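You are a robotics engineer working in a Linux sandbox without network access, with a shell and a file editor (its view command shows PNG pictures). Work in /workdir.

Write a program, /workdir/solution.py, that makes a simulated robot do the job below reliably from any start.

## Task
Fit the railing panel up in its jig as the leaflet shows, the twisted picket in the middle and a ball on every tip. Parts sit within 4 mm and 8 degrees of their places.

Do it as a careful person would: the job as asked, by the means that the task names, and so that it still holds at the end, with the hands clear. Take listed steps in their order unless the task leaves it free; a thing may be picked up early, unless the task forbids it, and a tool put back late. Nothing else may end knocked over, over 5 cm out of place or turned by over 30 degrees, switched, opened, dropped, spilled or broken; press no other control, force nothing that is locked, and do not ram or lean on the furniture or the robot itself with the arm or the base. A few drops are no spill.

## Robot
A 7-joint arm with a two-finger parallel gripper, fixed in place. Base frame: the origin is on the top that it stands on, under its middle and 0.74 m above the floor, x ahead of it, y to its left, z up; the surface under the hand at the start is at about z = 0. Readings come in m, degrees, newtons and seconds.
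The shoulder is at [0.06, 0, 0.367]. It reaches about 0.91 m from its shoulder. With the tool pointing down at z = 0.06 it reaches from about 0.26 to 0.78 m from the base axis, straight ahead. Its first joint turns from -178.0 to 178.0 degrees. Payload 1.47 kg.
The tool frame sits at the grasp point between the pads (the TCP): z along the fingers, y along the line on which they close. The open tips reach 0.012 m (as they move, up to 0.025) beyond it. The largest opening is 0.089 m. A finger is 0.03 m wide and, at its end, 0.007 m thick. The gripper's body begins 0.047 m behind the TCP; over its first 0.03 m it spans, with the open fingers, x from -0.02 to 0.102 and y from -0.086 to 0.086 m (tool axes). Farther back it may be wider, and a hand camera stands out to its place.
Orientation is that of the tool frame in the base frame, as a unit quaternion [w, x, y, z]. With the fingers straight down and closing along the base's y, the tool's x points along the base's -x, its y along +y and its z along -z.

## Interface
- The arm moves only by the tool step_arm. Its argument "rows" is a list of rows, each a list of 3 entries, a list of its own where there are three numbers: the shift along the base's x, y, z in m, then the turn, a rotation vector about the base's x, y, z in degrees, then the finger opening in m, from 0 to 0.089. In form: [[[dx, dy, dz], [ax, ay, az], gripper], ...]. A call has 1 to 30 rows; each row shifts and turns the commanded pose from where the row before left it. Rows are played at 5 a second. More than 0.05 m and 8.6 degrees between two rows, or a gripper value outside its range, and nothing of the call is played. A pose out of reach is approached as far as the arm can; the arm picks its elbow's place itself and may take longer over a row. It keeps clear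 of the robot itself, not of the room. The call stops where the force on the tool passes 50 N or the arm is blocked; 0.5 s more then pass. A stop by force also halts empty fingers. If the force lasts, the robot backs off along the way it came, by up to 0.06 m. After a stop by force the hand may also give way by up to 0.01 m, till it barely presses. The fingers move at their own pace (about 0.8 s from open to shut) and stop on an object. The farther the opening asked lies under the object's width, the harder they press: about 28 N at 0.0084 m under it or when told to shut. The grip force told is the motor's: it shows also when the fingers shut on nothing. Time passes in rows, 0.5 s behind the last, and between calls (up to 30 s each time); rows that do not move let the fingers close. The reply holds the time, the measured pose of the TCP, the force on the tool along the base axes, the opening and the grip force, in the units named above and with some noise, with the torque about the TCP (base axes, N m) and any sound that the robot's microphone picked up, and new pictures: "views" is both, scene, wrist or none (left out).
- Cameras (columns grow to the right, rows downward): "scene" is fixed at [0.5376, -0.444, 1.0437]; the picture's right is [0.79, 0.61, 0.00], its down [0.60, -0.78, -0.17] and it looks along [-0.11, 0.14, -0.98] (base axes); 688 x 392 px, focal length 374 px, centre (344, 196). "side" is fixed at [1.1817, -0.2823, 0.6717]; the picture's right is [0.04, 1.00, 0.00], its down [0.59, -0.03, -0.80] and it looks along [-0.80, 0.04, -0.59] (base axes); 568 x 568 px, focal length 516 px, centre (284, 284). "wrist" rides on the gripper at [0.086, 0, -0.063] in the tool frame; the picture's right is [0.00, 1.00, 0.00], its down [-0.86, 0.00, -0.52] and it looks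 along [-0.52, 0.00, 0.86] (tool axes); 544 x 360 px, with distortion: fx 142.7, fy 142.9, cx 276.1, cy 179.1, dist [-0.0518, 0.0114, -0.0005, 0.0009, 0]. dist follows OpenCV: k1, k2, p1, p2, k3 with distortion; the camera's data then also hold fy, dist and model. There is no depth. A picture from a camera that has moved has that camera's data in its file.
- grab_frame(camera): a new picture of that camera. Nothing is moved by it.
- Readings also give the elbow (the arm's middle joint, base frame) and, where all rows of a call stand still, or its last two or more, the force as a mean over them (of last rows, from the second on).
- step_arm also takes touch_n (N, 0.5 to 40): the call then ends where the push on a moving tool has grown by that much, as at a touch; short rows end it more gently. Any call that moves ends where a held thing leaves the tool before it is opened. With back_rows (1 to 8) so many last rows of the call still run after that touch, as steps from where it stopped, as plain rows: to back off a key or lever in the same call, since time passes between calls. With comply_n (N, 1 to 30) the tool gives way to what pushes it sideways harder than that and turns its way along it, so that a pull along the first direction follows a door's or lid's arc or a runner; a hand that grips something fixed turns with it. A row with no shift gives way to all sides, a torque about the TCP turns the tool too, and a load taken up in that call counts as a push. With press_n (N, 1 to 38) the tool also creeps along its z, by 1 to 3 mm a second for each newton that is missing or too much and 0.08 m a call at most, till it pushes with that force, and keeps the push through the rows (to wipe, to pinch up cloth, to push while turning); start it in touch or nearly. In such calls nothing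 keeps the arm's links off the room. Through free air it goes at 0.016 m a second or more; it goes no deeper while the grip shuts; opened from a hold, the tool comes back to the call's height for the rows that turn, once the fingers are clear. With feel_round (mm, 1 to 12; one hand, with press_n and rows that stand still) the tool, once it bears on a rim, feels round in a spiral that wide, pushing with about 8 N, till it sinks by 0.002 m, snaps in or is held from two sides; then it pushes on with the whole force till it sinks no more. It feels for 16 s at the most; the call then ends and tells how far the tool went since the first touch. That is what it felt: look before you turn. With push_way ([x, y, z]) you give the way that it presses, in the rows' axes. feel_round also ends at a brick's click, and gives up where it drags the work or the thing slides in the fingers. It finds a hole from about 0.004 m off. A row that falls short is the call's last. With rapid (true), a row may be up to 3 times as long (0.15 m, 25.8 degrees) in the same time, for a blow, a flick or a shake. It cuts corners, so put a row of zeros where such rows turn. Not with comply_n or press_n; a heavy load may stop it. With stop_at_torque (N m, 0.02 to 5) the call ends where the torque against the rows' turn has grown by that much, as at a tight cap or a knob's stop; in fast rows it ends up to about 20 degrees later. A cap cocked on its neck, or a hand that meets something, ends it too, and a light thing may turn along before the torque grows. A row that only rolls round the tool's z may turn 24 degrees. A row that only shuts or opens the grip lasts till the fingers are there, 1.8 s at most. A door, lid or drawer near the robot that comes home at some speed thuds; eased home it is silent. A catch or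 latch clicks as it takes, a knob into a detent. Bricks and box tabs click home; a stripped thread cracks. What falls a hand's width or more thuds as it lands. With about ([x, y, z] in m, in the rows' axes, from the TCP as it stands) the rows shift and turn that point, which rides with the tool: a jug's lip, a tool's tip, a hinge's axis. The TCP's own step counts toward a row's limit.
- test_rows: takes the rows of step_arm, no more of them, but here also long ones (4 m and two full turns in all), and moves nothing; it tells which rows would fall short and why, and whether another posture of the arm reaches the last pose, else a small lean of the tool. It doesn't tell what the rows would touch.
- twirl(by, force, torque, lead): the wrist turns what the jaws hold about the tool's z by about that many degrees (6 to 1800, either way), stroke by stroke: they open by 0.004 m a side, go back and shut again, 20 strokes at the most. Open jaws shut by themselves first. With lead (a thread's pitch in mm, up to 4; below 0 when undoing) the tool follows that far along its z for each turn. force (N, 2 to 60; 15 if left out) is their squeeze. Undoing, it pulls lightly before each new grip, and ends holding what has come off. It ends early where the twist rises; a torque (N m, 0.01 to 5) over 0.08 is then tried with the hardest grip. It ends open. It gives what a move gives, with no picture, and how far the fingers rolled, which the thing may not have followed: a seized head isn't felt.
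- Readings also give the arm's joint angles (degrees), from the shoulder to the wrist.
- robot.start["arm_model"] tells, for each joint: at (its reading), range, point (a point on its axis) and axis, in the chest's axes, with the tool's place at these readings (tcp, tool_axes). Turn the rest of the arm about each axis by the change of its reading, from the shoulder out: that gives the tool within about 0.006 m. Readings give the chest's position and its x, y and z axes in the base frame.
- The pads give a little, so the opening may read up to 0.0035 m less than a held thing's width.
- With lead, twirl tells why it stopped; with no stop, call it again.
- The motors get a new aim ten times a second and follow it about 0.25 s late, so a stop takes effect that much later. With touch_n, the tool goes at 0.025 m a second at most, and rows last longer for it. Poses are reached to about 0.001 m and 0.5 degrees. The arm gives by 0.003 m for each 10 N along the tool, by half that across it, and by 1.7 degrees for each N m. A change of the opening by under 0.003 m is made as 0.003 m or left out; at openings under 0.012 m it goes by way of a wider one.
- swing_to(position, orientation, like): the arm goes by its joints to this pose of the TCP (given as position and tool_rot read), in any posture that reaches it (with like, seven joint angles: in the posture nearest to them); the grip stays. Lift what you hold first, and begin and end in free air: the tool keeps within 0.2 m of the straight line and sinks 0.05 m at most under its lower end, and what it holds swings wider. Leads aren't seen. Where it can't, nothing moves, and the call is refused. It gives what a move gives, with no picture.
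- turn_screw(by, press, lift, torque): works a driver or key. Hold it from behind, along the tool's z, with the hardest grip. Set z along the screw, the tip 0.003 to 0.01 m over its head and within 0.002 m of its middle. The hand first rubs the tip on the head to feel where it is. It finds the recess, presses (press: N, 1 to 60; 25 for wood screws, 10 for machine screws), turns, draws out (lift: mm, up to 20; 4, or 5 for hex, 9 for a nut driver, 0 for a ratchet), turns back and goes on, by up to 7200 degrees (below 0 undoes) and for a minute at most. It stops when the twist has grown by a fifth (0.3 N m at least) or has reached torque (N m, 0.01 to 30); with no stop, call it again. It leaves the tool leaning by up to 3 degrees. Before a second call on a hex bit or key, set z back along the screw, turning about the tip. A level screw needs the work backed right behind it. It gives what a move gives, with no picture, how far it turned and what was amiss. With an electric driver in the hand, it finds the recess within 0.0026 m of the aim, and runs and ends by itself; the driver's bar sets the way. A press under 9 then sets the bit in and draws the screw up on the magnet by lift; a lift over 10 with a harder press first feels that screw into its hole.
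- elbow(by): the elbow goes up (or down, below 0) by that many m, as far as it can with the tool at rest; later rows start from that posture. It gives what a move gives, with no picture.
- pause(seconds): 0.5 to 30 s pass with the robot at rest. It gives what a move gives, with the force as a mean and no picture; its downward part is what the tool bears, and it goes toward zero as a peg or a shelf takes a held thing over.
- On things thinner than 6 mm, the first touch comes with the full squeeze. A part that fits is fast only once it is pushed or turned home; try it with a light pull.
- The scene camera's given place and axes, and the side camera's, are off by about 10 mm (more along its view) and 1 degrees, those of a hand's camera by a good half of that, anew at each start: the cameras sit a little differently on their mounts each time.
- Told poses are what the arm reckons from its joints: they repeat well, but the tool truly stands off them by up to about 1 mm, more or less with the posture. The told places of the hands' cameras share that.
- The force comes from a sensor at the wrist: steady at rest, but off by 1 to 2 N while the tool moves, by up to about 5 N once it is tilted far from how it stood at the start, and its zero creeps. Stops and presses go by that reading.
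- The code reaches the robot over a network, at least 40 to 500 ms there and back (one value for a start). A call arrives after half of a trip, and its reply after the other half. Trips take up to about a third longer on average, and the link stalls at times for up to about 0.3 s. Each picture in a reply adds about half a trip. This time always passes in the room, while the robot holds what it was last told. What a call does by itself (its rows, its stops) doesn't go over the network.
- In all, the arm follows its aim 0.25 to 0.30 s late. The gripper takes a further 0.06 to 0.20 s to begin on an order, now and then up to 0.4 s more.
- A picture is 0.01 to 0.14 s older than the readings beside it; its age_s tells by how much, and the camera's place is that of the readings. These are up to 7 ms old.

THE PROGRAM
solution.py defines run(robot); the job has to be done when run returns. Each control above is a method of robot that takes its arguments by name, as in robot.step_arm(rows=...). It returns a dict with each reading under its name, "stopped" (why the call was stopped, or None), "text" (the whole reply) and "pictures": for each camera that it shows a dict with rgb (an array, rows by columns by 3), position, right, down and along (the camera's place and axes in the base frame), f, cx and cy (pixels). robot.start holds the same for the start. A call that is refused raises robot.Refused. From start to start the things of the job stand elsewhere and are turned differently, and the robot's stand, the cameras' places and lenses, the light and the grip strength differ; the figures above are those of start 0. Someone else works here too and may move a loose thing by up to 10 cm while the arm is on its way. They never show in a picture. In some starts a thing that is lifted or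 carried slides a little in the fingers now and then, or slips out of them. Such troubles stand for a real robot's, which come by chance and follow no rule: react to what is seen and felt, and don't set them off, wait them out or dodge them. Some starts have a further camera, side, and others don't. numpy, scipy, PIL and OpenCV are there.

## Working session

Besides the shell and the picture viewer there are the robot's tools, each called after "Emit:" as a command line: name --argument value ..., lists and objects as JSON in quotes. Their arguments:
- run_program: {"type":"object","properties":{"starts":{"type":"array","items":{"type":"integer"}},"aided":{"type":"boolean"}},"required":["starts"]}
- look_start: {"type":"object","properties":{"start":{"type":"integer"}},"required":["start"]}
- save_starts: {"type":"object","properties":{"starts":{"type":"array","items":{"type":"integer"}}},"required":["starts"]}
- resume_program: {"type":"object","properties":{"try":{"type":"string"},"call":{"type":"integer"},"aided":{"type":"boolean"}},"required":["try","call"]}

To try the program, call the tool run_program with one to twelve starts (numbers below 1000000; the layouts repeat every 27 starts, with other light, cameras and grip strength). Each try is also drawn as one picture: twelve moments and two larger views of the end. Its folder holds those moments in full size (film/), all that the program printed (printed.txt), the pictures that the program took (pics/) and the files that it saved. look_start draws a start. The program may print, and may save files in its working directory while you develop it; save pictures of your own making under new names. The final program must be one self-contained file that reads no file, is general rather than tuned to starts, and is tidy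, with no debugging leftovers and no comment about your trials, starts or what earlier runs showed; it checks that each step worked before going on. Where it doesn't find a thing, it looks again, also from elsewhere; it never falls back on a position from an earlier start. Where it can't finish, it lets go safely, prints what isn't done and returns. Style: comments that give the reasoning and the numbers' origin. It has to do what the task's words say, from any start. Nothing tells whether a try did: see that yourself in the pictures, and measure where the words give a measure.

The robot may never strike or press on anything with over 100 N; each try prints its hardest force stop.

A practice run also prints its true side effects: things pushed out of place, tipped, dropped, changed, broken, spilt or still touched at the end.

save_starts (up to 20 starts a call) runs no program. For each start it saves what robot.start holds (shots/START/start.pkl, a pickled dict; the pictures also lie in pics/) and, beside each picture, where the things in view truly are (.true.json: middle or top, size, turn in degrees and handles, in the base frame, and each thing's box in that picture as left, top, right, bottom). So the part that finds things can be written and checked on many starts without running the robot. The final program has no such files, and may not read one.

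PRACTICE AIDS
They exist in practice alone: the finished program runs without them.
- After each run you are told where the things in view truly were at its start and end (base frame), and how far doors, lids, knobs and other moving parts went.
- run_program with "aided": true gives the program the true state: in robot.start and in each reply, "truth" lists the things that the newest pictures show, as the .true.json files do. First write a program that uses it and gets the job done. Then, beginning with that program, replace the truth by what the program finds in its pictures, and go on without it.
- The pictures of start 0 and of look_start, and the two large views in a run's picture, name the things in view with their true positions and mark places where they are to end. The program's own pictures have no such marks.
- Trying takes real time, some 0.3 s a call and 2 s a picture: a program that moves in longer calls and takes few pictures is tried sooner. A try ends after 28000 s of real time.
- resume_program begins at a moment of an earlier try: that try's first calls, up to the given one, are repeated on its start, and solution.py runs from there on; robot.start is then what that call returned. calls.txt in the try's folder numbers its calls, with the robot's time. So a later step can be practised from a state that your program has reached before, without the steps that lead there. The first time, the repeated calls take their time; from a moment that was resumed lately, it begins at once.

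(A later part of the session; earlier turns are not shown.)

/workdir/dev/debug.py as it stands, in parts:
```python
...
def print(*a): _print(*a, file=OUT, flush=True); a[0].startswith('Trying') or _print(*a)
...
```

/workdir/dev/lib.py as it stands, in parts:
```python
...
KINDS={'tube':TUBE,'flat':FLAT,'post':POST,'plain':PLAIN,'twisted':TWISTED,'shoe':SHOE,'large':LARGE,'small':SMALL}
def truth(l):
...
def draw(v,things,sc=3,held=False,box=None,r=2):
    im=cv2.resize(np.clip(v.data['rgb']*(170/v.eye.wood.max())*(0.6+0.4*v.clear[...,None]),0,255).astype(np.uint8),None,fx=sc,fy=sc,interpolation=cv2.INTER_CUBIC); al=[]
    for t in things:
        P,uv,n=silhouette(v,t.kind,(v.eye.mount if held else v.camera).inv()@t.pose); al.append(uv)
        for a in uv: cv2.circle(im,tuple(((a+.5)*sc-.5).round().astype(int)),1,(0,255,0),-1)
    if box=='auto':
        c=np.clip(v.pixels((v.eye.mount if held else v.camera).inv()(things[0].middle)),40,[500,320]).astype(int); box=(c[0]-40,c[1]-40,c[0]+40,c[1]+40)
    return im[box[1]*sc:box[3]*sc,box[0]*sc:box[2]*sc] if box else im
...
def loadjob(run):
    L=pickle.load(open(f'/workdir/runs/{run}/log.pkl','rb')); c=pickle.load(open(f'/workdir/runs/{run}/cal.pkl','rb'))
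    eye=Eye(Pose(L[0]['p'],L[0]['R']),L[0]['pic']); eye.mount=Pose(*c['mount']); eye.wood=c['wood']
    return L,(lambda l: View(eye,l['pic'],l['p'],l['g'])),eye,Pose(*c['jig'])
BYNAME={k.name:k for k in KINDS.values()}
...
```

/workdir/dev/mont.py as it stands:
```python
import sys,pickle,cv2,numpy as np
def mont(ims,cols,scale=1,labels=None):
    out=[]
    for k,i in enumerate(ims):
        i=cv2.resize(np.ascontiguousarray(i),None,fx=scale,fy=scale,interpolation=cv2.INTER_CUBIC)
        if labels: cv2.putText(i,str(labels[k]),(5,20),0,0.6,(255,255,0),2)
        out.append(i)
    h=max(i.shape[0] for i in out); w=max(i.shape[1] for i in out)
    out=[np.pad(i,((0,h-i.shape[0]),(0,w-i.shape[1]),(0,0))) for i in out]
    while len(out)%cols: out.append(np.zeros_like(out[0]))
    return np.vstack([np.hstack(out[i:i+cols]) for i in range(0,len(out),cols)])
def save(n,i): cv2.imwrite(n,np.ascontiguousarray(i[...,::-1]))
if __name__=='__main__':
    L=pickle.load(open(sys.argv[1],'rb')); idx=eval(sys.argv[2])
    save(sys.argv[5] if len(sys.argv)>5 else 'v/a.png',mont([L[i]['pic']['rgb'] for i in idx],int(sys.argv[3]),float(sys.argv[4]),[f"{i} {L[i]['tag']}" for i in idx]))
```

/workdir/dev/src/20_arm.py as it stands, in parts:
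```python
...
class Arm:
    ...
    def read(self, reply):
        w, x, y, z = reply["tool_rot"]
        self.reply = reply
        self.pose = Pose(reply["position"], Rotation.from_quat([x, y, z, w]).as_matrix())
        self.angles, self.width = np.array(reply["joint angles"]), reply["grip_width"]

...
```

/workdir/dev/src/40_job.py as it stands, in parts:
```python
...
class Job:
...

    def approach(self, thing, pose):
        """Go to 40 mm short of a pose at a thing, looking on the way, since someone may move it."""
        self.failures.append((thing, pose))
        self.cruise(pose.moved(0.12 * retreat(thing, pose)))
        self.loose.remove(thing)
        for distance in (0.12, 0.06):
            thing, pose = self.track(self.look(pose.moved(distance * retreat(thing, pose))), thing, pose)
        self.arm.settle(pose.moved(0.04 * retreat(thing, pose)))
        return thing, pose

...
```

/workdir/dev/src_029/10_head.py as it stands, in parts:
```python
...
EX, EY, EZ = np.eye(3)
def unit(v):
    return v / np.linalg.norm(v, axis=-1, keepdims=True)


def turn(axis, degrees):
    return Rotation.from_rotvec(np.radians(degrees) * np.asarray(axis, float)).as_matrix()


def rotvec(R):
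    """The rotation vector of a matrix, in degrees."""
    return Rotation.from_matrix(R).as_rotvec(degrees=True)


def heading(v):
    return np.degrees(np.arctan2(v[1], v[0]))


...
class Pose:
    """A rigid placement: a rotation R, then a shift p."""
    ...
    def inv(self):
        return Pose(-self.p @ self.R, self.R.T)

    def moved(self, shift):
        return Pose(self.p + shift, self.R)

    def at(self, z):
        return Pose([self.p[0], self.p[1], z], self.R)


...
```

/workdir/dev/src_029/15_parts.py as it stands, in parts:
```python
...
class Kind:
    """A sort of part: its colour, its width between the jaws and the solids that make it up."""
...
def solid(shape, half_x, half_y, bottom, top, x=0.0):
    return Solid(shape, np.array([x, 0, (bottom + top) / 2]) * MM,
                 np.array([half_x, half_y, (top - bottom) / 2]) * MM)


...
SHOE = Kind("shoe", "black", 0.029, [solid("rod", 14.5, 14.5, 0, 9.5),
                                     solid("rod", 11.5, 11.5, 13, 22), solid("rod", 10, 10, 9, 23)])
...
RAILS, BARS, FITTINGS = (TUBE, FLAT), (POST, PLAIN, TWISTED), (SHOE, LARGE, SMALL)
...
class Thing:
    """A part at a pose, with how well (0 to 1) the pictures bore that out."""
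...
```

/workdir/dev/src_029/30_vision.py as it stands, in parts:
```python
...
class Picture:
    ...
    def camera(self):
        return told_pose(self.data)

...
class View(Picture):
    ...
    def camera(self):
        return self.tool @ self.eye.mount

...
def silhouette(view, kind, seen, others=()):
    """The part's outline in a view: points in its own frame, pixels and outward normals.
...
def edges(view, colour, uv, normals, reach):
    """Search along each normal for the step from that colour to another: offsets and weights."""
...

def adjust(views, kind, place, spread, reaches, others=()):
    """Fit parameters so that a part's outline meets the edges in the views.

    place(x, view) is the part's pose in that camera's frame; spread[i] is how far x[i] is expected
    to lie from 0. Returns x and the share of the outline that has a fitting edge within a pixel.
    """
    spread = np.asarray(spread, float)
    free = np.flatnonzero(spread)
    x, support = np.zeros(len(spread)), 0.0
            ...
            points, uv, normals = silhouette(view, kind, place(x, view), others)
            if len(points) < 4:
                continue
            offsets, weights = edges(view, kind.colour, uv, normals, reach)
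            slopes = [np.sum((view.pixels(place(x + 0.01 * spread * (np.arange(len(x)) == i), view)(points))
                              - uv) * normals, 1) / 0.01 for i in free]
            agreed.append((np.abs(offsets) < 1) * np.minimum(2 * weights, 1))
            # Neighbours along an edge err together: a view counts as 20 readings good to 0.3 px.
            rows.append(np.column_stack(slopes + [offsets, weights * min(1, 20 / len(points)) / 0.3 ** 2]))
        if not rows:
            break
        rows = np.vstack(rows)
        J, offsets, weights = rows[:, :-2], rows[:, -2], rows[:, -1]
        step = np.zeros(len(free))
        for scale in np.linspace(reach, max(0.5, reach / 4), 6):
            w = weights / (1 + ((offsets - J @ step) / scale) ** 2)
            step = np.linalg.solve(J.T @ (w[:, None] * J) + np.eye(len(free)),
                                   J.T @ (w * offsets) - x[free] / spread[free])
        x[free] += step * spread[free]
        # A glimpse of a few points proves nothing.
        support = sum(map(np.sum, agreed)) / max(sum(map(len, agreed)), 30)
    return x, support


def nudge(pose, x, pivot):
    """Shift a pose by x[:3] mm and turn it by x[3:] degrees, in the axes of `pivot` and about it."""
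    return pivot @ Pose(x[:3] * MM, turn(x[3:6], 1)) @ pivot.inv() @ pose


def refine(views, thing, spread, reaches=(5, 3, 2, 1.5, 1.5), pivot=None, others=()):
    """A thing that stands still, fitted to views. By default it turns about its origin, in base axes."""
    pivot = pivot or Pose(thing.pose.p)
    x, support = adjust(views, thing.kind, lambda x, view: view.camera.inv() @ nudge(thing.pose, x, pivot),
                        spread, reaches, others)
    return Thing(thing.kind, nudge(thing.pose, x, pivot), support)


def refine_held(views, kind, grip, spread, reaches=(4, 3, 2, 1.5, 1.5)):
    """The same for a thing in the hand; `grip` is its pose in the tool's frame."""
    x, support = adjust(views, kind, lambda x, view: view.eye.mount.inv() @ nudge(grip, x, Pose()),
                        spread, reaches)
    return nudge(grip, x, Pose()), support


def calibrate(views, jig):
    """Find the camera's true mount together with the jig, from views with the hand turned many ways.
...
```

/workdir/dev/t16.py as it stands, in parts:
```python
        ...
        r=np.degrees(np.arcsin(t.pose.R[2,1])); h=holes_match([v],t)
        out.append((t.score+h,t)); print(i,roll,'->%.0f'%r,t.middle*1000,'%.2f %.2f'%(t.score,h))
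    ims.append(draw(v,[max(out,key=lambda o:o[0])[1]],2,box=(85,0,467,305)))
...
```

```bash
cd /workdir && cat > dev/t23.py <<'E'
from lib import *
import os
for run in sorted(os.listdir('/workdir/runs')):
    if run<(sys.argv[1] if len(sys.argv)>1 else '024') or not os.path.exists(f'/workdir/runs/{run}/cal.pkl'): continue
    L,mk,eye,jig=loadjob(run); print(run,'jig err',(jig.p-[.43,-.264,0])*1000)
    for i,l in enumerate(L):
        if l['tag']!='measure' or not l.get('held') or not l['truth']: continue
        n,p,R=l['held']; K=BYNAME[n]; v=mk(l); g=Pose(p,R)
        if K not in FITTINGS: continue
        ts=[t for t in truth(l) if t.kind is K]
        if not ts: continue
        t=min(ts,key=lambda t:np.linalg.norm(t.pose.p-(v.tool@g).p))
        gg,sup=refine_held([v],K,g,(1.5,0.5,3,0.3,3,0.5))
        g2,sup2=refine_held([v],K,g,(1.5,0.5,3,0.3,0.5,0.5))
        e=lambda g:(turn(EZ,-30)@((v.tool@g).p-t.pose.p))*1000
        print('  ',i,n[:7],'w%.1f'%(l['g']*1000),'tilt',t.t['tilt'],'before',e(g),'after %.2f'%sup,e(gg),'rot %.1f'%rotvec(gg.R@g.R.T)[1],'stiff %.2f'%sup2,e(g2))
E
python3 dev/t23.py; grep -h "fit_round" runs/029_start10/dbg.txt runs/029_start23/dbg.txt runs/028_start0/dbg.txt | cut -c1-80 | head -70
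```

```text
024_start0 jig err [ 0.2 -0.   0.1]
027_start0 jig err [ 0.1 -0.  -0.1]
027_start3 jig err [-0.4 -0.6  0.6]
028_start0 jig err [ 0.1  0.  -0.4]
   94 shoe w28.3 tilt 0 before [ 1.5  0.4 -1.3] after 0.96 [ 3.   0.3 -1.3] rot -3.3 stiff 0.96 [ 2.4  0.3 -1.2]
   101 shoe w28.8 tilt 0 before [ 1.2  0.4 -2.3] after 0.97 [ 2.3  0.3 -2.8] rot -1.3 stiff 0.97 [ 2.4  0.3 -3.2]
   136 large b w35.3 tilt 0 before [ 0.8  0.6 -1.1] after 0.84 [ 0.6  0.4 -0.8] rot 1.0 stiff 0.84 [ 0.6  0.5 -0.6]
   137 large b w35.3 tilt 5 before [-0.3 -0.8  2. ] after 0.87 [ 2.8 -0.5 -0.3] rot -3.8 stiff 0.80 [ 3.  -0.5 -1.3]
028_start3 jig err [-0.3 -0.7  0.3]
029_start0 jig err [0.  0.1 0.6]
029_start10 jig err [-1.4 -0.3 -0.8]
   66 shoe w28.8 tilt 0 before [ 1.5  0.2 -2.9] after 0.94 [ 2.9  0.2 -2.3] rot -3.5 stiff 0.94 [ 2.3  0.1 -2.3]
   71 shoe w28.8 tilt 0 before [ 0.7  0.5 -2.3] after 0.97 [ 2.1  0.4 -2.9] rot -2.3 stiff 0.98 [ 2.   0.4 -3.2]
   111 large b w35.1 tilt 0 before [ 0.5 -0.3 -0.9] after 0.68 [ 0.6 -0.3 -0.5] rot 0.8 stiff 0.69 [ 0.6 -0.3 -0.3]
   117 large b w35.1 tilt 0 before [-0.1  0.4 -1.2] after 0.87 [ 0.5  0.4 -1. ] rot 0.5 stiff 0.87 [ 0.5  0.4 -0.9]
   122 small b w23.9 tilt 0 before [ 0.8  0.3 -2.3] after 0.90 [ 1.7  0.4 -2.4] rot -0.5 stiff 0.93 [ 1.9  0.4 -2.6]
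   127 small b w23.7 tilt 0 before [ 0.6  0.3 -2.5] after 0.83 [ 1.4  0.4 -1.9] rot -0.8 stiff 0.83 [ 1.5  0.4 -2.1]
   132 small b w23.7 tilt 0 before [ 0.1  0.4 -2.5] after 0.83 [ 1.3  0.3 -2.5] rot -0.6 stiff 0.83 [ 1.4  0.3 -2.7]
029_start23 jig err [-0.6  0.   0.3]
   62 shoe w28.8 tilt 0 before [ 1.2 -0.3 -0.7] after 0.97 [ 2.6  0.1 -0.3] rot -3.8 stiff 0.97 [ 2.1  0.1 -0.4]
   67 shoe w28.8 tilt 0 before [ 1.3  0.  -1.2] after 0.93 [ 2.2  0.4 -1. ] rot -2.8 stiff 0.97 [ 1.8  0.4 -1.1]
   87 large b w35.5 tilt 0 before [ 0.6 -0.3  3.8] after 0.85 [ 0.8  0.  -0.1] rot 0.6 stiff 0.85 [0.8 0.  0.1]
029_start3 jig err [-0.4 -0.6  0.9]
   61 shoe w28.5 tilt 0 before [ 0.9 -0.1 -0.6] after 0.93 [ 1.6 -0.1  0.4] rot -2.8 stiff 0.93 [ 1.1 -0.1  0.5]
   66 shoe w28.8 tilt 0 before [0.6 0.3 0.6] after 0.93 [1.1 0.3 1. ] rot -1.4 stiff 0.93 [1.  0.3 0.8]
   116 large b w35.2 tilt 0 before [-0.3  0.6  0.8] after 0.86 [0.1 0.5 1.7] rot 0.1 stiff 0.87 [0.1 0.5 1.8]
   121 large b w35.2 tilt 0 before [ 1.5  0.1 -0.1] after 0.86 [0.5 0.1 1. ] rot 0.8 stiff 0.86 [0.5 0.1 1.2]
   137 small b w24.0 tilt 0 before [ 0.4 -0.4 -0. ] after 0.77 [ 0.4 -0.4  0.7] rot -0.5 stiff 0.77 [ 0.4 -0.4  0.6]
   142 small b w24.0 tilt 0 before [ 0.2  0.2 -0.1] after 0.83 [0.6 0.2 0.7] rot -0.3 stiff 0.83 [0.7 0.2 0.6]
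[c243 v66]    fit_round (0, 0) dz -50.0 [ 494 -265  164] y39 l3
[c266 v71]    fit_round (0, 0) dz -4.2 [ 363 -264  212] y138 l11
[c273 v71]    fit_round (1, 0) dz -50.2 [ 366 -264  166] y61 l11
[c437 v111]    fit_round (0, 0) dz -12.3 [ 299 -265  209] y91 l-1
[c461 v117]    fit_round (0, 0) dz -12.8 [ 559 -265  210] y67 l-1
[c483 v122]    fit_round (0, 0) dz -4.4 [ 364 -265  218] y138 l0
[c490 v122]    fit_round (1, 0) dz -14.2 [ 365 -266  208] y74 l0
[c523 v127]    fit_round (0, 0) dz -14.0 [ 429 -264  203] y81 l0
[c546 v132]    fit_round (0, 0) dz -4.5 [ 495 -267  213] y138 l8
[c553 v132]    fit_round (1, 0) dz -4.4 [ 497 -266  213] y138 l8
[c562 v132]    fit_round (-1, 0) dz -4.6 [ 494 -266  213] y138 l8
[c572 v132]    fit_round (0, 1) dz -14.2 [ 495 -266  203] y100 l8
[c261 v62]    fit_round (0, 0) dz -4.7 [ 496 -265  209] y29 l4
[c264 v62]    fit_round (0, 0) dz -4.6 [ 497 -267  209] y29 l4
[c267 v62]    fit_round (0, 0) dz -4.4 [ 498 -267  209] y29 l4
[c274 v62]    fit_round (1, 0) dz -4.7 [ 498 -266  209] y31 l4
[c277 v62]    fit_round (1, 0) dz -4.7 [ 498 -265  209] y32 l4
[c280 v62]    fit_round (1, 0) dz -4.6 [ 499 -266  209] y33 l4
[c289 v62]    fit_round (-1, 0) dz -1.9 [ 493 -264  212] y138 l4
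[c299 v62]    fit_round (0, 1) dz -49.7 [ 494 -262  164] y114 l4
[c320 v67]    fit_round (0, 0) dz -1.5 [ 365 -263  213] y138 l3
[c329 v67]    fit_round (1, 0) dz -1.7 [ 366 -263  213] y138 l4
[c338 v67]    fit_round (-1, 0) dz -3.2 [ 363 -264  212] y138 l3
[c345 v67]    fit_round (0, 1) dz -9.6 [ 365 -262  205] y104 l3
[c412 v87]    fit_round (0, 0) dz -10.9 [ 300 -265  215] y82 l-1
[c308 v94]    fit_round (0, 0) dz -10.2 [ 495 -264  206] y107 l3
[c334 v101]    fit_round (0, 0) dz -13.2 [ 365 -258  205] y90 l17
[c439 v136]    fit_round (0, 0) dz -3.0 [ 300 -265  218] y95 l-1
[c446 v136]    fit_round (1, 0) dz -2.8 [ 302 -265  219] y95 l-1
[c454 v136]    fit_round (-1, 0) dz -4.6 [ 299 -264  217] y117 l-1
[c462 v136]    fit_round (0, 1) dz -4.5 [ 300 -263  217] y118 l-2
[c467 v136]    fit_round (0, -1) dz -5.3 [ 301 -266  216] y118 l-1
[c475 v137]    fit_round (0, 0) dz -2.9 [ 301 -266  221] y94 l3
[c480 v137]    fit_round (1, 0) dz -2.9 [ 302 -266  221] y94 l3
[c486 v137]    fit_round (-1, 0) dz -4.0 [ 297 -266  220] y37 l2
[c493 v137]    fit_round (0, 1) dz -7.1 [ 301 -263  217] y121 l2
```

```bash
cd /workdir && cat > dev/t24.py <<'E'
from lib import *
ims=[]
for run,i in (('028_start0',94),('029_start10',66),('029_start23',62),('029_start3',66),('029_start10',122),('029_start3',137)):
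    L,mk,eye,jig=loadjob(run); l=L[i]; n,p,R=l['held']; K=BYNAME[n]; v=mk(l); g=Pose(p,R)
    gg,sup=refine_held([v],K,g,(1.5,0.5,3,0.3,3,0.5))
    ims.append(np.vstack([draw(v,[Thing(K,x)],sc=4,held=True,box=(236,150,316,250)) for x in (g,gg)]))
cv2.imwrite('/workdir/dev/o.png',np.hstack(ims)[...,::-1])
E
python3 dev/t24.py
```

```text
(no output)
```

View /workdir/dev/o.png

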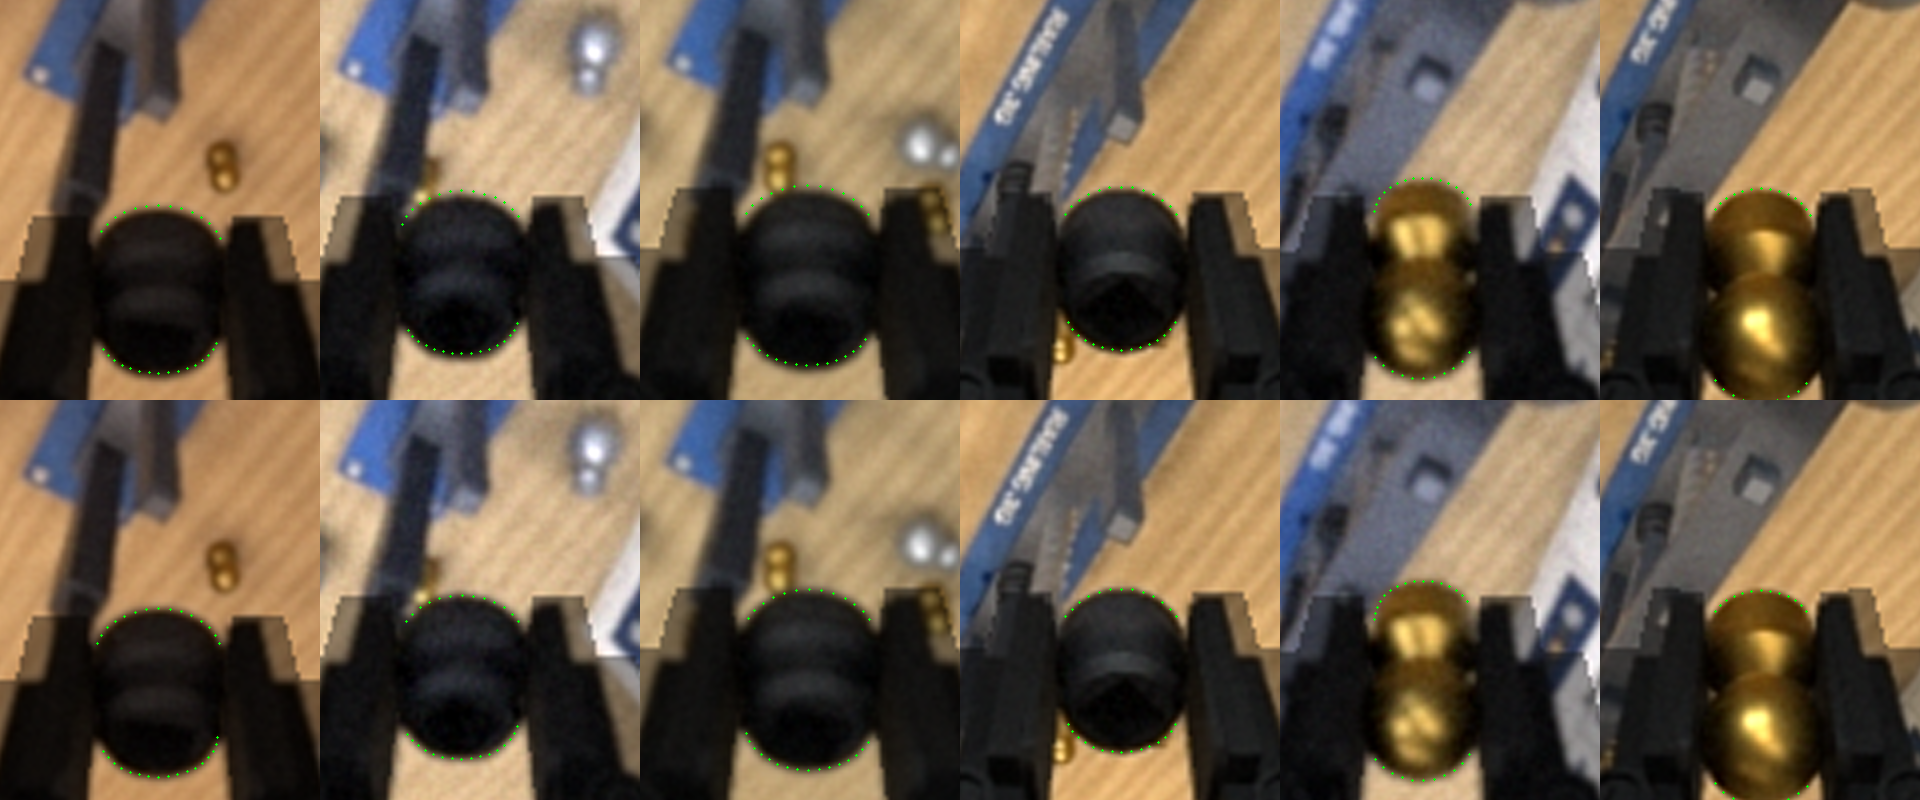

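```bash
cd /workdir && cat > dev/t25.py <<'E'
from lib import *
import os,lib
src=open('/workdir/dev/src/30_vision.py').read(); a=src[src.index('def adjust'):src.index('def nudge')]
a=a.replace("slopes + [offsets,","slopes + [np.full(len(points), SW), offsets,").replace("step = np.zeros(len(free))","step = np.zeros(len(free) + 1)").replace("np.eye(len(free))","np.eye(len(step))").replace("- x[free] / spread[free])","- np.append(x[free] / spread[free], 0))").replace("x[free] += step * spread[free]","x[free] += step[:-1] * spread[free]; globals()['B']=step[-1]*SW")
exec(a,lib.__dict__)
res={}
for run in sorted(os.listdir('/workdir/runs')):
    if run<'024' or not os.path.exists(f'/workdir/runs/{run}/cal.pkl'): continue
    L,mk,eye,jig=loadjob(run)
    for i,l in enumerate(L):
        if l['tag']!='measure' or not l.get('held') or not l['truth']: continue
        n,p,R=l['held']; K=BYNAME[n]; v=mk(l); g=Pose(p,R)
        if K not in FITTINGS: continue
        ts=[t for t in truth(l) if t.kind is K]
        if not ts: continue
        t=min(ts,key=lambda t:np.linalg.norm(t.pose.p-(v.tool@g).p))
        e=lambda g:(turn(EZ,-30)@((v.tool@g).p-t.pose.p-(jig.p-[.43,-.264,0])))*1000
        out=''
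        for sw in (1e-6,1.0):
            lib.SW=sw; gg,sup=lib.refine_held([v],K,g,(1.5,0.5,3,0.3,3,0.5)); out+=' | %s r%.1f b%.2f'%(e(gg),rotvec(gg.R@g.R.T)[1],lib.B); res.setdefault((n,sw),[]).append(e(gg))
        res.setdefault((n,0),[]).append(e(g))
        print(run,i,n[:7],e(g),out)
for k in sorted(res): print(k,np.mean(res[k],0),np.std(res[k],0))
E
python3 dev/t25.py
```

```text
028_start0 94 shoe [ 1.4  0.4 -1. ]  | [ 2.9  0.3 -0.9] r-3.3 b-0.00 | [ 2.9  0.3 -0.9] r-3.3 b-0.01
028_start0 101 shoe [ 1.2  0.4 -1.9]  | [ 2.3  0.2 -2.4] r-1.3 b-0.00 | [ 1.6  0.3 -1.6] r-0.2 b-0.24
028_start0 136 large b [ 0.7  0.6 -0.7]  | [ 0.5  0.4 -0.4] r1.0 b-0.00 | [-0.1  0.4  0.1] r1.0 b-0.22
028_start0 137 large b [-0.4 -0.8  2.4]  | [ 2.8 -0.5  0. ] r-3.8 b-0.00 | [ 1.7 -0.5  0.8] r-3.9 b-0.29
029_start10 66 shoe [ 2.8 -0.2 -2.1]  | [ 4.3 -0.2 -1.5] r-3.5 b0.00 | [ 4.4 -0.2 -1.6] r-3.6 b0.02
029_start10 71 shoe [ 2.   0.1 -1.5]  | [ 3.4  0.  -2.1] r-2.3 b-0.00 | [ 2.8  0.1 -1.4] r-1.6 b-0.15
029_start10 111 large b [ 1.8 -0.7 -0.1]  | [ 2.  -0.7  0.3] r0.8 b-0.00 | [ 1.  -0.7  1. ] r1.0 b-0.31
029_start10 117 large b [ 1.2 -0.  -0.4]  | [ 1.8 -0.  -0.2] r0.5 b-0.00 | [0.6 0.  0.7] r0.6 b-0.35
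029_start10 122 small b [ 2.1 -0.1 -1.5]  | [ 3.1  0.  -1.6] r-0.5 b-0.00 | [ 1.1  0.  -0.4] r1.5 b-0.61
029_start10 127 small b [ 1.9 -0.1 -1.7]  | [ 2.8 -0.  -1.1] r-0.8 b-0.00 | [ 1.  0. -0.] r1.0 b-0.56
029_start10 132 small b [ 1.4  0.  -1.7]  | [ 2.6 -0.1 -1.7] r-0.6 b-0.00 | [ 1.  -0.  -0.6] r1.3 b-0.56
029_start23 62 shoe [ 1.7 -0.6 -1. ]  | [ 3.1 -0.3 -0.6] r-3.8 b0.00 | [ 3.2 -0.2 -0.7] r-3.9 b0.03
029_start23 67 shoe [ 1.9 -0.3 -1.5]  | [ 2.7  0.1 -1.3] r-2.8 b0.00 | [ 3.   0.1 -1.6] r-3.1 b0.09
029_start23 87 large b [ 1.1 -0.6  3.5]  | [ 1.3 -0.3 -0.4] r0.6 b-0.00 | [ 0.6 -0.2  0.2] r0.5 b-0.26
029_start3 61 shoe [ 1.6  0.3 -1.5]  | [ 2.3  0.2 -0.5] r-2.8 b0.00 | [ 3.   0.2 -1. ] r-3.2 b0.14
029_start3 66 shoe [ 1.3  0.6 -0.3]  | [1.8 0.7 0.1] r-1.4 b0.00 | [ 2.   0.7 -0.1] r-1.6 b0.05
029_start3 116 large b [ 0.4  0.9 -0.1]  | [0.8 0.9 0.8] r0.1 b-0.00 | [0.3 0.9 1.2] r0.2 b-0.14
029_start3 121 large b [ 2.2  0.5 -1. ]  | [1.2 0.4 0.1] r0.8 b0.00 | [ 1.8  0.4 -0.4] r0.8 b0.19
029_start3 137 small b [ 1.1 -0.1 -0.9]  | [ 1.1 -0.1 -0.2] r-0.5 b-0.00 | [ 0.6 -0.1  0.1] r0.0 b-0.17
029_start3 142 small b [ 0.9  0.6 -1. ]  | [ 1.3  0.6 -0.2] r-0.3 b-0.00 | [0.5 0.5 0.3] r0.5 b-0.25
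('large ball', 0) [ 1.  -0.   0.5] [0.8 0.6 1.6]
('large ball', 1e-06) [1.5 0.  0. ] [0.7 0.5 0.4]
('large ball', 1.0) [0.8 0.  0.5] [0.7 0.5 0.5]
('shoe', 0) [ 1.7  0.1 -1.4] [0.5 0.4 0.5]
('shoe', 1e-06) [ 2.8  0.1 -1.2] [0.7 0.3 0.8]
('shoe', 1.0) [ 2.9  0.1 -1.1] [0.8 0.3 0.5]
('small ball', 0) [ 1.5  0.1 -1.4] [0.5 0.3 0.3]
('small ball', 1e-06) [ 2.2  0.1 -0.9] [0.8 0.2 0.6]
('small ball', 1.0) [ 0.8  0.1 -0.1] [0.3 0.2 0.3]
```

```bash
cd /workdir && cat > dev/t26.py <<'E'
from lib import *
import os,lib
K=KINDS[sys.argv[1]]; res={}
for run in sorted(os.listdir('/workdir/runs')):
    if run<'024' or not os.path.exists(f'/workdir/runs/{run}/cal.pkl'): continue
    L,mk,eye,jig=loadjob(run)
    for i,l in enumerate(L):
        if l['tag'] not in('measure','approach','fetch') or not l['truth']: continue
        v=None
        for t in truth(l):
            if t.kind is not K or t.t['tilt']>1 or np.linalg.norm(t.pose.p-l['p'])>.14: continue
            v=v or mk(l); P=t.pose.moved((jig.p-[.43,-.264,0])*[1,1,0]); seen=v.camera.inv()@P
            pts,uv,n=silhouette(v,K,seen)
            if len(pts)<4: continue
            o,w=edges(v,K.colour,uv,n,3); e=seen.inv().p; d=np.linalg.norm(seen.p)/143*1000
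            for p,oo,ww in zip(pts,o,w):
                c=unit(p[:2]+1e-9)@unit(e[:2])
                if ww>.4: res.setdefault((l['tag']=='measure',round(p[2]*1000) if K is SHOE or p[2]<.0121 else 99,'near' if c>.6 else 'far' if c<-.6 else 'side'),[]).append(oo*d)
for k in sorted(res): 
    if len(res[k])>15: print(k,len(res[k]),'%.2f %.2f'%(np.median(res[k]),np.std(res[k])))
E
python3 dev/t26.py shoe; echo; python3 dev/t26.py small; echo; python3 dev/t26.py large; grep -m2 -h -A12 "cast picket shoe" shots/0/*/*wrist*.true.json shots/0/*wrist*.true.json 2>/dev/null | tr -d ' \n' | cut -c1-500
```

```text
(False, 0, 'near') 516 -0.50 0.58
(False, 0, 'side') 228 -0.62 0.70
(False, 2, 'near') 16 0.19 0.64
(False, 2, 'side') 95 -0.50 0.57
(False, 8, 'near') 16 0.21 0.64
(False, 8, 'side') 100 -0.43 0.64
(False, 10, 'far') 60 -0.46 0.39
(False, 10, 'near') 30 -0.03 0.60
(False, 10, 'side') 559 -0.15 0.76
(False, 20, 'side') 49 0.66 0.77
(False, 22, 'far') 512 -0.30 1.04
(False, 22, 'side') 392 -0.10 1.00
(False, 23, 'far') 19 2.14 1.06
(True, 0, 'near') 86 -1.26 0.49
(True, 0, 'side') 22 -1.01 0.31
(True, 22, 'far') 86 0.58 0.86
(True, 22, 'side') 37 -0.09 0.63

(False, 0, 'near') 729 -0.92 0.77
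(False, 0, 'side') 326 -0.87 0.77
(False, 2, 'side') 119 -0.65 0.70
(False, 6, 'side') 126 -0.49 0.75
(False, 10, 'side') 129 -0.39 0.93
(False, 12, 'side') 370 -0.03 0.99
(False, 99, 'far') 467 0.00 1.18
(False, 99, 'side') 1015 -0.53 1.03
(True, 0, 'near') 81 -0.99 0.66
(True, 0, 'side') 26 -0.98 0.94
(True, 99, 'far') 66 -0.19 0.93
(True, 99, 'side') 57 -0.53 0.97

(False, 0, 'near') 120 -0.30 1.30
(False, 0, 'side') 52 -0.81 1.34
(False, 2, 'side') 21 -0.24 1.10
(False, 6, 'side') 23 -0.06 1.04
(False, 10, 'side') 19 -0.19 1.29
(False, 12, 'side') 23 0.25 0.64
(False, 99, 'far') 476 0.31 1.12
(False, 99, 'near') 159 -0.79 1.28
(False, 99, 'side') 855 -0.33 1.05
(True, 0, 'near') 56 -1.15 0.64
(True, 0, 'side') 27 -0.68 0.99
(True, 99, 'far') 39 1.24 0.70
(True, 99, 'near') 22 -1.16 1.18
(True, 99, 'side') 42 0.23 1.14
{"time_s":0.0,"things":[{"name":"punchedtuberail","centre":[0.419,-0.363,0.01],"size":[0.3,0.03,0.02],"yaw":-4.0,"tilt":0,"foot_top_z":[0.0,0.02],"box":[289,132,312,214]},{"name":"punchedflatrail","centre":[0.392,-0.468,0.013],"size":[0.3,0.025,0.008],"yaw":-5.0,"tilt":3,"foot_top_z":[0.0,0.026],"box":[262,124,274,206]},{"name":"endpost","centre":[0.17,-0.374,0.098],"size":[0.02,0.02,0.18],"yaw":0.0,"tilt":0,"foot_top_z":[0.008,0.188],"box":[298,86,326,101]},{"name":"endpost","centre":[0.17,-0.3
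```

```bash
cd /workdir && cat dev/t11.py; cat > dev/t27.py <<'E'
from lib import *
import os,lib
src=open('/workdir/dev/src/30_vision.py').read(); a=src[src.index('def adjust'):src.index('def nudge')]
a=a.replace("slopes + [offsets,","slopes + [np.full(len(points), SW), offsets,").replace("step = np.zeros(len(free))","step = np.zeros(len(free) + 1)").replace("np.eye(len(free))","np.eye(len(step))").replace("- x[free] / spread[free])","- np.append(x[free] / spread[free], 0))").replace("x[free] += step * spread[free]","x[free] += step[:-1] * spread[free]; globals()['B']=step[-1]*SW")
exec(a,lib.__dict__)
res={}
for run in sorted(os.listdir('/workdir/runs')):
  if run<'027' or not os.path.exists(f'/workdir/runs/{run}/cal.pkl'): continue
  for sw in (1e-6,1.0):
    L,mk,eye,jig=loadjob(run); lib.SW=sw; m0=eye.mount
    jig,s=lib.calibrate([mk(l) for l in L[1:11]],jig); print(run,sw,'jig',(jig.p-[.43,-.264,0])*1000,'dmount',(eye.mount.p-m0.p)*1000,rotvec(eye.mount.R@m0.R.T)*10,'b %.2f'%lib.B)
    for i,l in enumerate(L):
        if l['tag']!='measure' or not l.get('held') or not l['truth']: continue
        n,p,R=l['held']; K=BYNAME[n]; v=mk(l); g=Pose(p,R)
        if K not in FITTINGS: continue
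        ts=[t for t in truth(l) if t.kind is K]
        if not ts: continue
        t=min(ts,key=lambda t:np.linalg.norm(t.pose.p-(v.tool@g).p))
        e=lambda g:(turn(EZ,-30)@((v.tool@g).p-t.pose.p-(jig.p-[.43,-.264,0])))*1000
        lib.SW=1; gg,sup=lib.refine_held([v],K,g,(1.5,0.5,3,0.3,3,0.5)); res.setdefault((n,sw),[]).append(e(gg))
for k in sorted(res): print(k,np.mean(res[k],0),np.std(res[k],0))
E
python3 dev/t27.py
```

```text
from lib import *
def truemount(L,mk,eye,jig,tags=None):
    x=np.zeros(6); m0=eye.mount
    for reach in (3,2,1.5):
        rows=[]
        for l in L:
            v=mk(l)
            if 'held' in l and l['held']: continue
            for t in truth(l):
                if t.t['tilt']!=0 or t.kind in(LARGE,TWISTED,FLAT) or np.linalg.norm(t.middle-v.camera.p)>.3: continue
                if t.kind in FITTINGS: 
                    if t.pose.p[2]>.005: continue
                    t.pose.p[2]=0
                pl=lambda x:(v.tool@nudge(m0,x,Pose(m0.p))).inv()@t.pose
                P,uv,n=silhouette(v,t.kind,pl(x))
                if len(P)<10: continue
                o,w=edges(v,t.kind.colour,uv,n,reach)
                J=[np.sum((v.pixels(pl(x+.01*np.eye(6)[i])(P))-uv)*n,1)/.01 for i in range(6)]
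                rows.append(np.column_stack(J+[o,w*min(1,20/len(P))]))
        rows=np.vstack(rows); J,o,w=rows[:,:6],rows[:,6],rows[:,7]; s=np.zeros(6)
        for _ in range(6):
            ww=w/(1+((o-J@s)/.6)**2); s=np.linalg.solve(J.T@(ww[:,None]*J),J.T@(ww*o))
        x+=s
    return x
if __name__=='__main__':
  for run in sys.argv[1:]:
    L,mk,eye,jig=loadjob(run); np.set_printoptions(precision=2); x=truemount(L,mk,eye,jig); print(run,'true - calibrated',x)
    tm=nudge(eye.mount,x,Pose(eye.mount.p)); print('   in-hand error at tip',((eye.mount@tm.inv())([0,0,.015])-[0,0,.015])*1000)
    for name,idx in [('4+1',[1,2,3,4,5]),('4+2',[0,1,2,3,4,5]),('all',range(11))]:
        eye.mount=eye.told; j,s=calibrate([mk(L[i]) for i in idx],jig); print('  ',name,j.p*1000,'%.2f'%heading(j.R[:,0]),(eye.mount.p-tm.p)*1000,rotvec(eye.mount.R@tm.R.T),'tip',((eye.mount@tm.inv())([0,0,.015])-[0,0,.015])*1000)
027_start0 1e-06 jig [ 0.1 -0.  -0.2] dmount [-0.1  0.1 -0.1] [0.3 0.8 0.2] b -0.00
027_start0 1.0 jig [ 0.1 -0.   1.1] dmount [-0.4  0.1 -1. ] [0.4 1.5 0.1] b -0.26
027_start3 1e-06 jig [-0.4 -0.6  0.8] dmount [-0.2 -0.  -0.4] [-1.3  1.3  0.7] b -0.00
027_start3 1.0 jig [-0.3 -0.6  1.9] dmount [-0.4 -0.1 -1.2] [-1.2  1.9  0.6] b -0.20
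028_start0 1e-06 jig [ 0.1  0.  -0.3] dmount [-0.1  0.2 -0.2] [0.9 0.8 0.8] b -0.00
028_start0 1.0 jig [0.  0.1 1.1] dmount [-0.4  0.2 -1.2] [0.8 1.6 0.7] b -0.27
028_start3 1e-06 jig [-0.3 -0.7  0.3] dmount [-0.2 -0.  -0.3] [-1.3  1.2  0.7] b -0.00
028_start3 1.0 jig [-0.3 -0.7  1.4] dmount [-0.4 -0.  -1. ] [-1.2  1.8  0.6] b -0.19
029_start0 1e-06 jig [0.  0.1 0.7] dmount [-0.   0.1 -0.1] [0.3 0.3 0.6] b -0.00
029_start0 1.0 jig [0.  0.1 1.9] dmount [-0.3  0.1 -0.9] [0.3 0.9 0.4] b -0.26
029_start10 1e-06 jig [-1.4 -0.3 -0.8] dmount [-0.1 -0.1 -0.1] [-0.6  0.6 -0.1] b -0.00
029_start10 1.0 jig [-1.4 -0.3  0.1] dmount [-0.3 -0.2 -0.7] [-0.6  1.1 -0.4] b -0.18
029_start23 1e-06 jig [-0.6  0.   0.7] dmount [ 0.2 -0.2 -0. ] [-0.7 -2.3 -0.8] b -0.00
029_start23 1.0 jig [-0.7  0.   2. ] dmount [-0.  -0.3 -0.9] [-0.9 -1.7 -1.2] b -0.22
029_start3 1e-06 jig [-0.4 -0.6  1.1] dmount [-0.2  0.  -0.5] [-0.   1.5  0.3] b -0.00
029_start3 1.0 jig [-0.4 -0.6  1.9] dmount [-0.4  0.  -0.9] [0.  2.  0.3] b -0.19
('large ball', 1e-06) [0.8 0.  0.5] [0.7 0.5 0.5]
('large ball', 1.0) [ 0.9 -0.   0.1] [0.7 0.5 0.5]
('shoe', 1e-06) [ 2.9  0.1 -1.1] [0.8 0.3 0.5]
('shoe', 1.0) [ 3.1  0.1 -1.6] [0.7 0.3 0.5]
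('small ball', 1e-06) [ 0.9  0.1 -0.2] [0.1 0.2 0.2]
('small ball', 1.0) [ 1.   0.1 -0.5] [0.1 0.3 0.3]
```

```bash
cd /workdir && cat > dev/t28.py <<'E'
from lib import *
import os,lib
src=open('/workdir/dev/src/30_vision.py').read(); a=src[src.index('def adjust'):src.index('def nudge')]
a=a.replace("slopes + [offsets,","slopes + [np.full(len(points), SW), offsets,").replace("step = np.zeros(len(free))","step = np.zeros(len(free) + 1)").replace("np.eye(len(free))","np.eye(len(step))").replace("- x[free] / spread[free])","- np.append(x[free] / spread[free], 0))").replace("x[free] += step * spread[free]","x[free] += step[:-1] * spread[free]; globals()['B']=step[-1]*SW")
exec(a,lib.__dict__); lib.SW=1
H=[];T=[]
for run in sorted(os.listdir('/workdir/runs')):
    if run<'027' or not os.path.exists(f'/workdir/runs/{run}/cal.pkl'): continue
    L,mk,eye,jig=loadjob(run); off=(jig.p-[.43,-.264,0])*[1,1,0]
    for i,l in enumerate(L):
        if l['tag'] not in('measure','fetch','approach') or not l['truth']: continue
        for t in truth(l):
            if t.kind is SHOE and t.t['tilt']<1 and np.linalg.norm(t.pose.p-l['p'])<(.04 if l['tag']!='approach' else .1): (H if l['tag']=='measure' else T).append((mk(l),t.pose.moved(off),l['tag'])); sz=t.t['size']
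print(len(H),len(T),sz)
for ch,rt,zt in product((0,1,2),(11.5,12.2),(21,22,23)):
    K=Kind("shoe","black",.029,[solid("rod",14.5,14.5,ch,9.5),solid("rod",rt,rt,13,zt),solid("rod",10,10,9,23)])
    eh=[];r=[];b=[];et={'fetch':[],'approach':[]}
    for v,P,_ in H:
        g=v.tool.inv()@Pose(P.p,turn(EZ,heading(v.tool.R[:,1])+90)); gg,s=lib.refine_held([v],K,g,(1.5,0.5,3,0.3,3,0.5)); eh.append(turn(EZ,-30)@((v.tool@gg).p-P.p)*1000); r.append(rotvec(gg.R@g.R.T)[1]); b.append(lib.B)
    for v,P,tag in T:
        th=lib.refine([v],Thing(K,P.at(0)),[5,5,.5,0,0,0],(3,2,1.5)); et[tag].append(turn(EZ,90-heading(v.tool.R[:,1]))@(th.pose.p-P.p)*1000)
    print(ch,rt,zt,'held',np.mean(eh,0),np.std(eh,0),'rot %.1f b %.2f'%(np.mean(r),np.mean(b)),'fetch',np.mean(et['fetch'],0)[:2],np.std(et['fetch'],0)[:2],'appr',np.mean(et['approach'],0)[:2])
E
python3 dev/t28.py
```

```text
8 27 [0.029, 0.029, 0.023]
0 11.5 21 held [0.6 0.2 1.1] [0.2 0.3 0.6] rot -0.6 b -0.30 fetch [ 1.1 -0.2] [0.7 0.4] appr [ 0.6 -0.4]
0 11.5 22 held [1.4 0.2 0.4] [0.4 0.2 0.6] rot -2.6 b -0.36 fetch [ 0.8 -0.2] [0.7 0.4] appr [ 0.4 -0.4]
0 11.5 23 held [ 1.3  0.2 -0.2] [0.3 0.3 0.7] rot -2.0 b -0.70 fetch [ 0.4 -0.2] [0.7 0.4] appr [ 0.1 -0.4]
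0 12.2 21 held [1.1 0.1 0.7] [0.3 0.2 0.7] rot -1.9 b -0.34 fetch [ 0.9 -0.2] [0.7 0.3] appr [ 0.3 -0.4]
0 12.2 22 held [ 1.7  0.2 -0.3] [0.5 0.2 0.6] rot -3.0 b -0.54 fetch [ 0.5 -0.2] [0.7 0.3] appr [-0.  -0.4]
0 12.2 23 held [ 1.6  0.2 -0.9] [0.4 0.2 0.7] rot -2.5 b -0.86 fetch [ 0.  -0.2] [0.7 0.4] appr [-0.3 -0.4]
1 11.5 21 held [0.6 0.2 1. ] [0.2 0.2 0.6] rot -1.1 b -0.01 fetch [ 0.7 -0.2] [0.7 0.4] appr [ 0.5 -0.4]
1 11.5 22 held [1.4 0.2 0.2] [0.6 0.2 0.6] rot -3.4 b -0.08 fetch [ 0.5 -0.2] [0.7 0.4] appr [ 0.2 -0.4]
1 11.5 23 held [ 1.2  0.2 -0.3] [0.5 0.2 0.6] rot -2.6 b -0.42 fetch [ 0.1 -0.2] [0.6 0.4] appr [-0.1 -0.4]
1 12.2 21 held [1.2 0.1 0.4] [0.4 0.2 0.6] rot -2.8 b -0.03 fetch [ 0.5 -0.2] [0.7 0.3] appr [ 0.1 -0.4]
1 12.2 22 held [ 1.6  0.1 -0.4] [0.6 0.3 0.6] rot -3.7 b -0.27 fetch [ 0.1 -0.2] [0.7 0.3] appr [-0.2 -0.4]
1 12.2 23 held [ 1.5  0.2 -1. ] [0.5 0.2 0.6] rot -2.9 b -0.61 fetch [-0.3 -0.2] [0.7 0.4] appr [-0.5 -0.4]
2 11.5 21 held [0.5 0.2 0.8] [0.3 0.2 0.6] rot -1.6 b 0.30 fetch [ 0.4 -0.2] [0.6 0.4] appr [ 0.3 -0.4]
2 11.5 22 held [ 1.5  0.2 -0. ] [0.6 0.3 0.6] rot -4.1 b 0.22 fetch [ 0.2 -0.2] [0.7 0.4] appr [ 0.  -0.4]
2 11.5 23 held [ 1.2  0.2 -0.5] [0.6 0.2 0.6] rot -3.4 b -0.14 fetch [-0.3 -0.2] [0.6 0.4] appr [-0.2 -0.4]
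2 12.2 21 held [1.2 0.1 0.2] [0.4 0.2 0.6] rot -3.5 b 0.29 fetch [ 0.2 -0.2] [0.7 0.3] appr [-0.1 -0.4]
2 12.2 22 held [ 1.7  0.1 -0.6] [0.7 0.2 0.6] rot -4.4 b 0.01 fetch [-0.2 -0.2] [0.7 0.3] appr [-0.4 -0.4]
2 12.2 23 held [ 1.4  0.1 -1.1] [0.7 0.3 0.6] rot -3.5 b -0.34 fetch [-0.7 -0.2] [0.7 0.3] appr [-0.6 -0.4]
```

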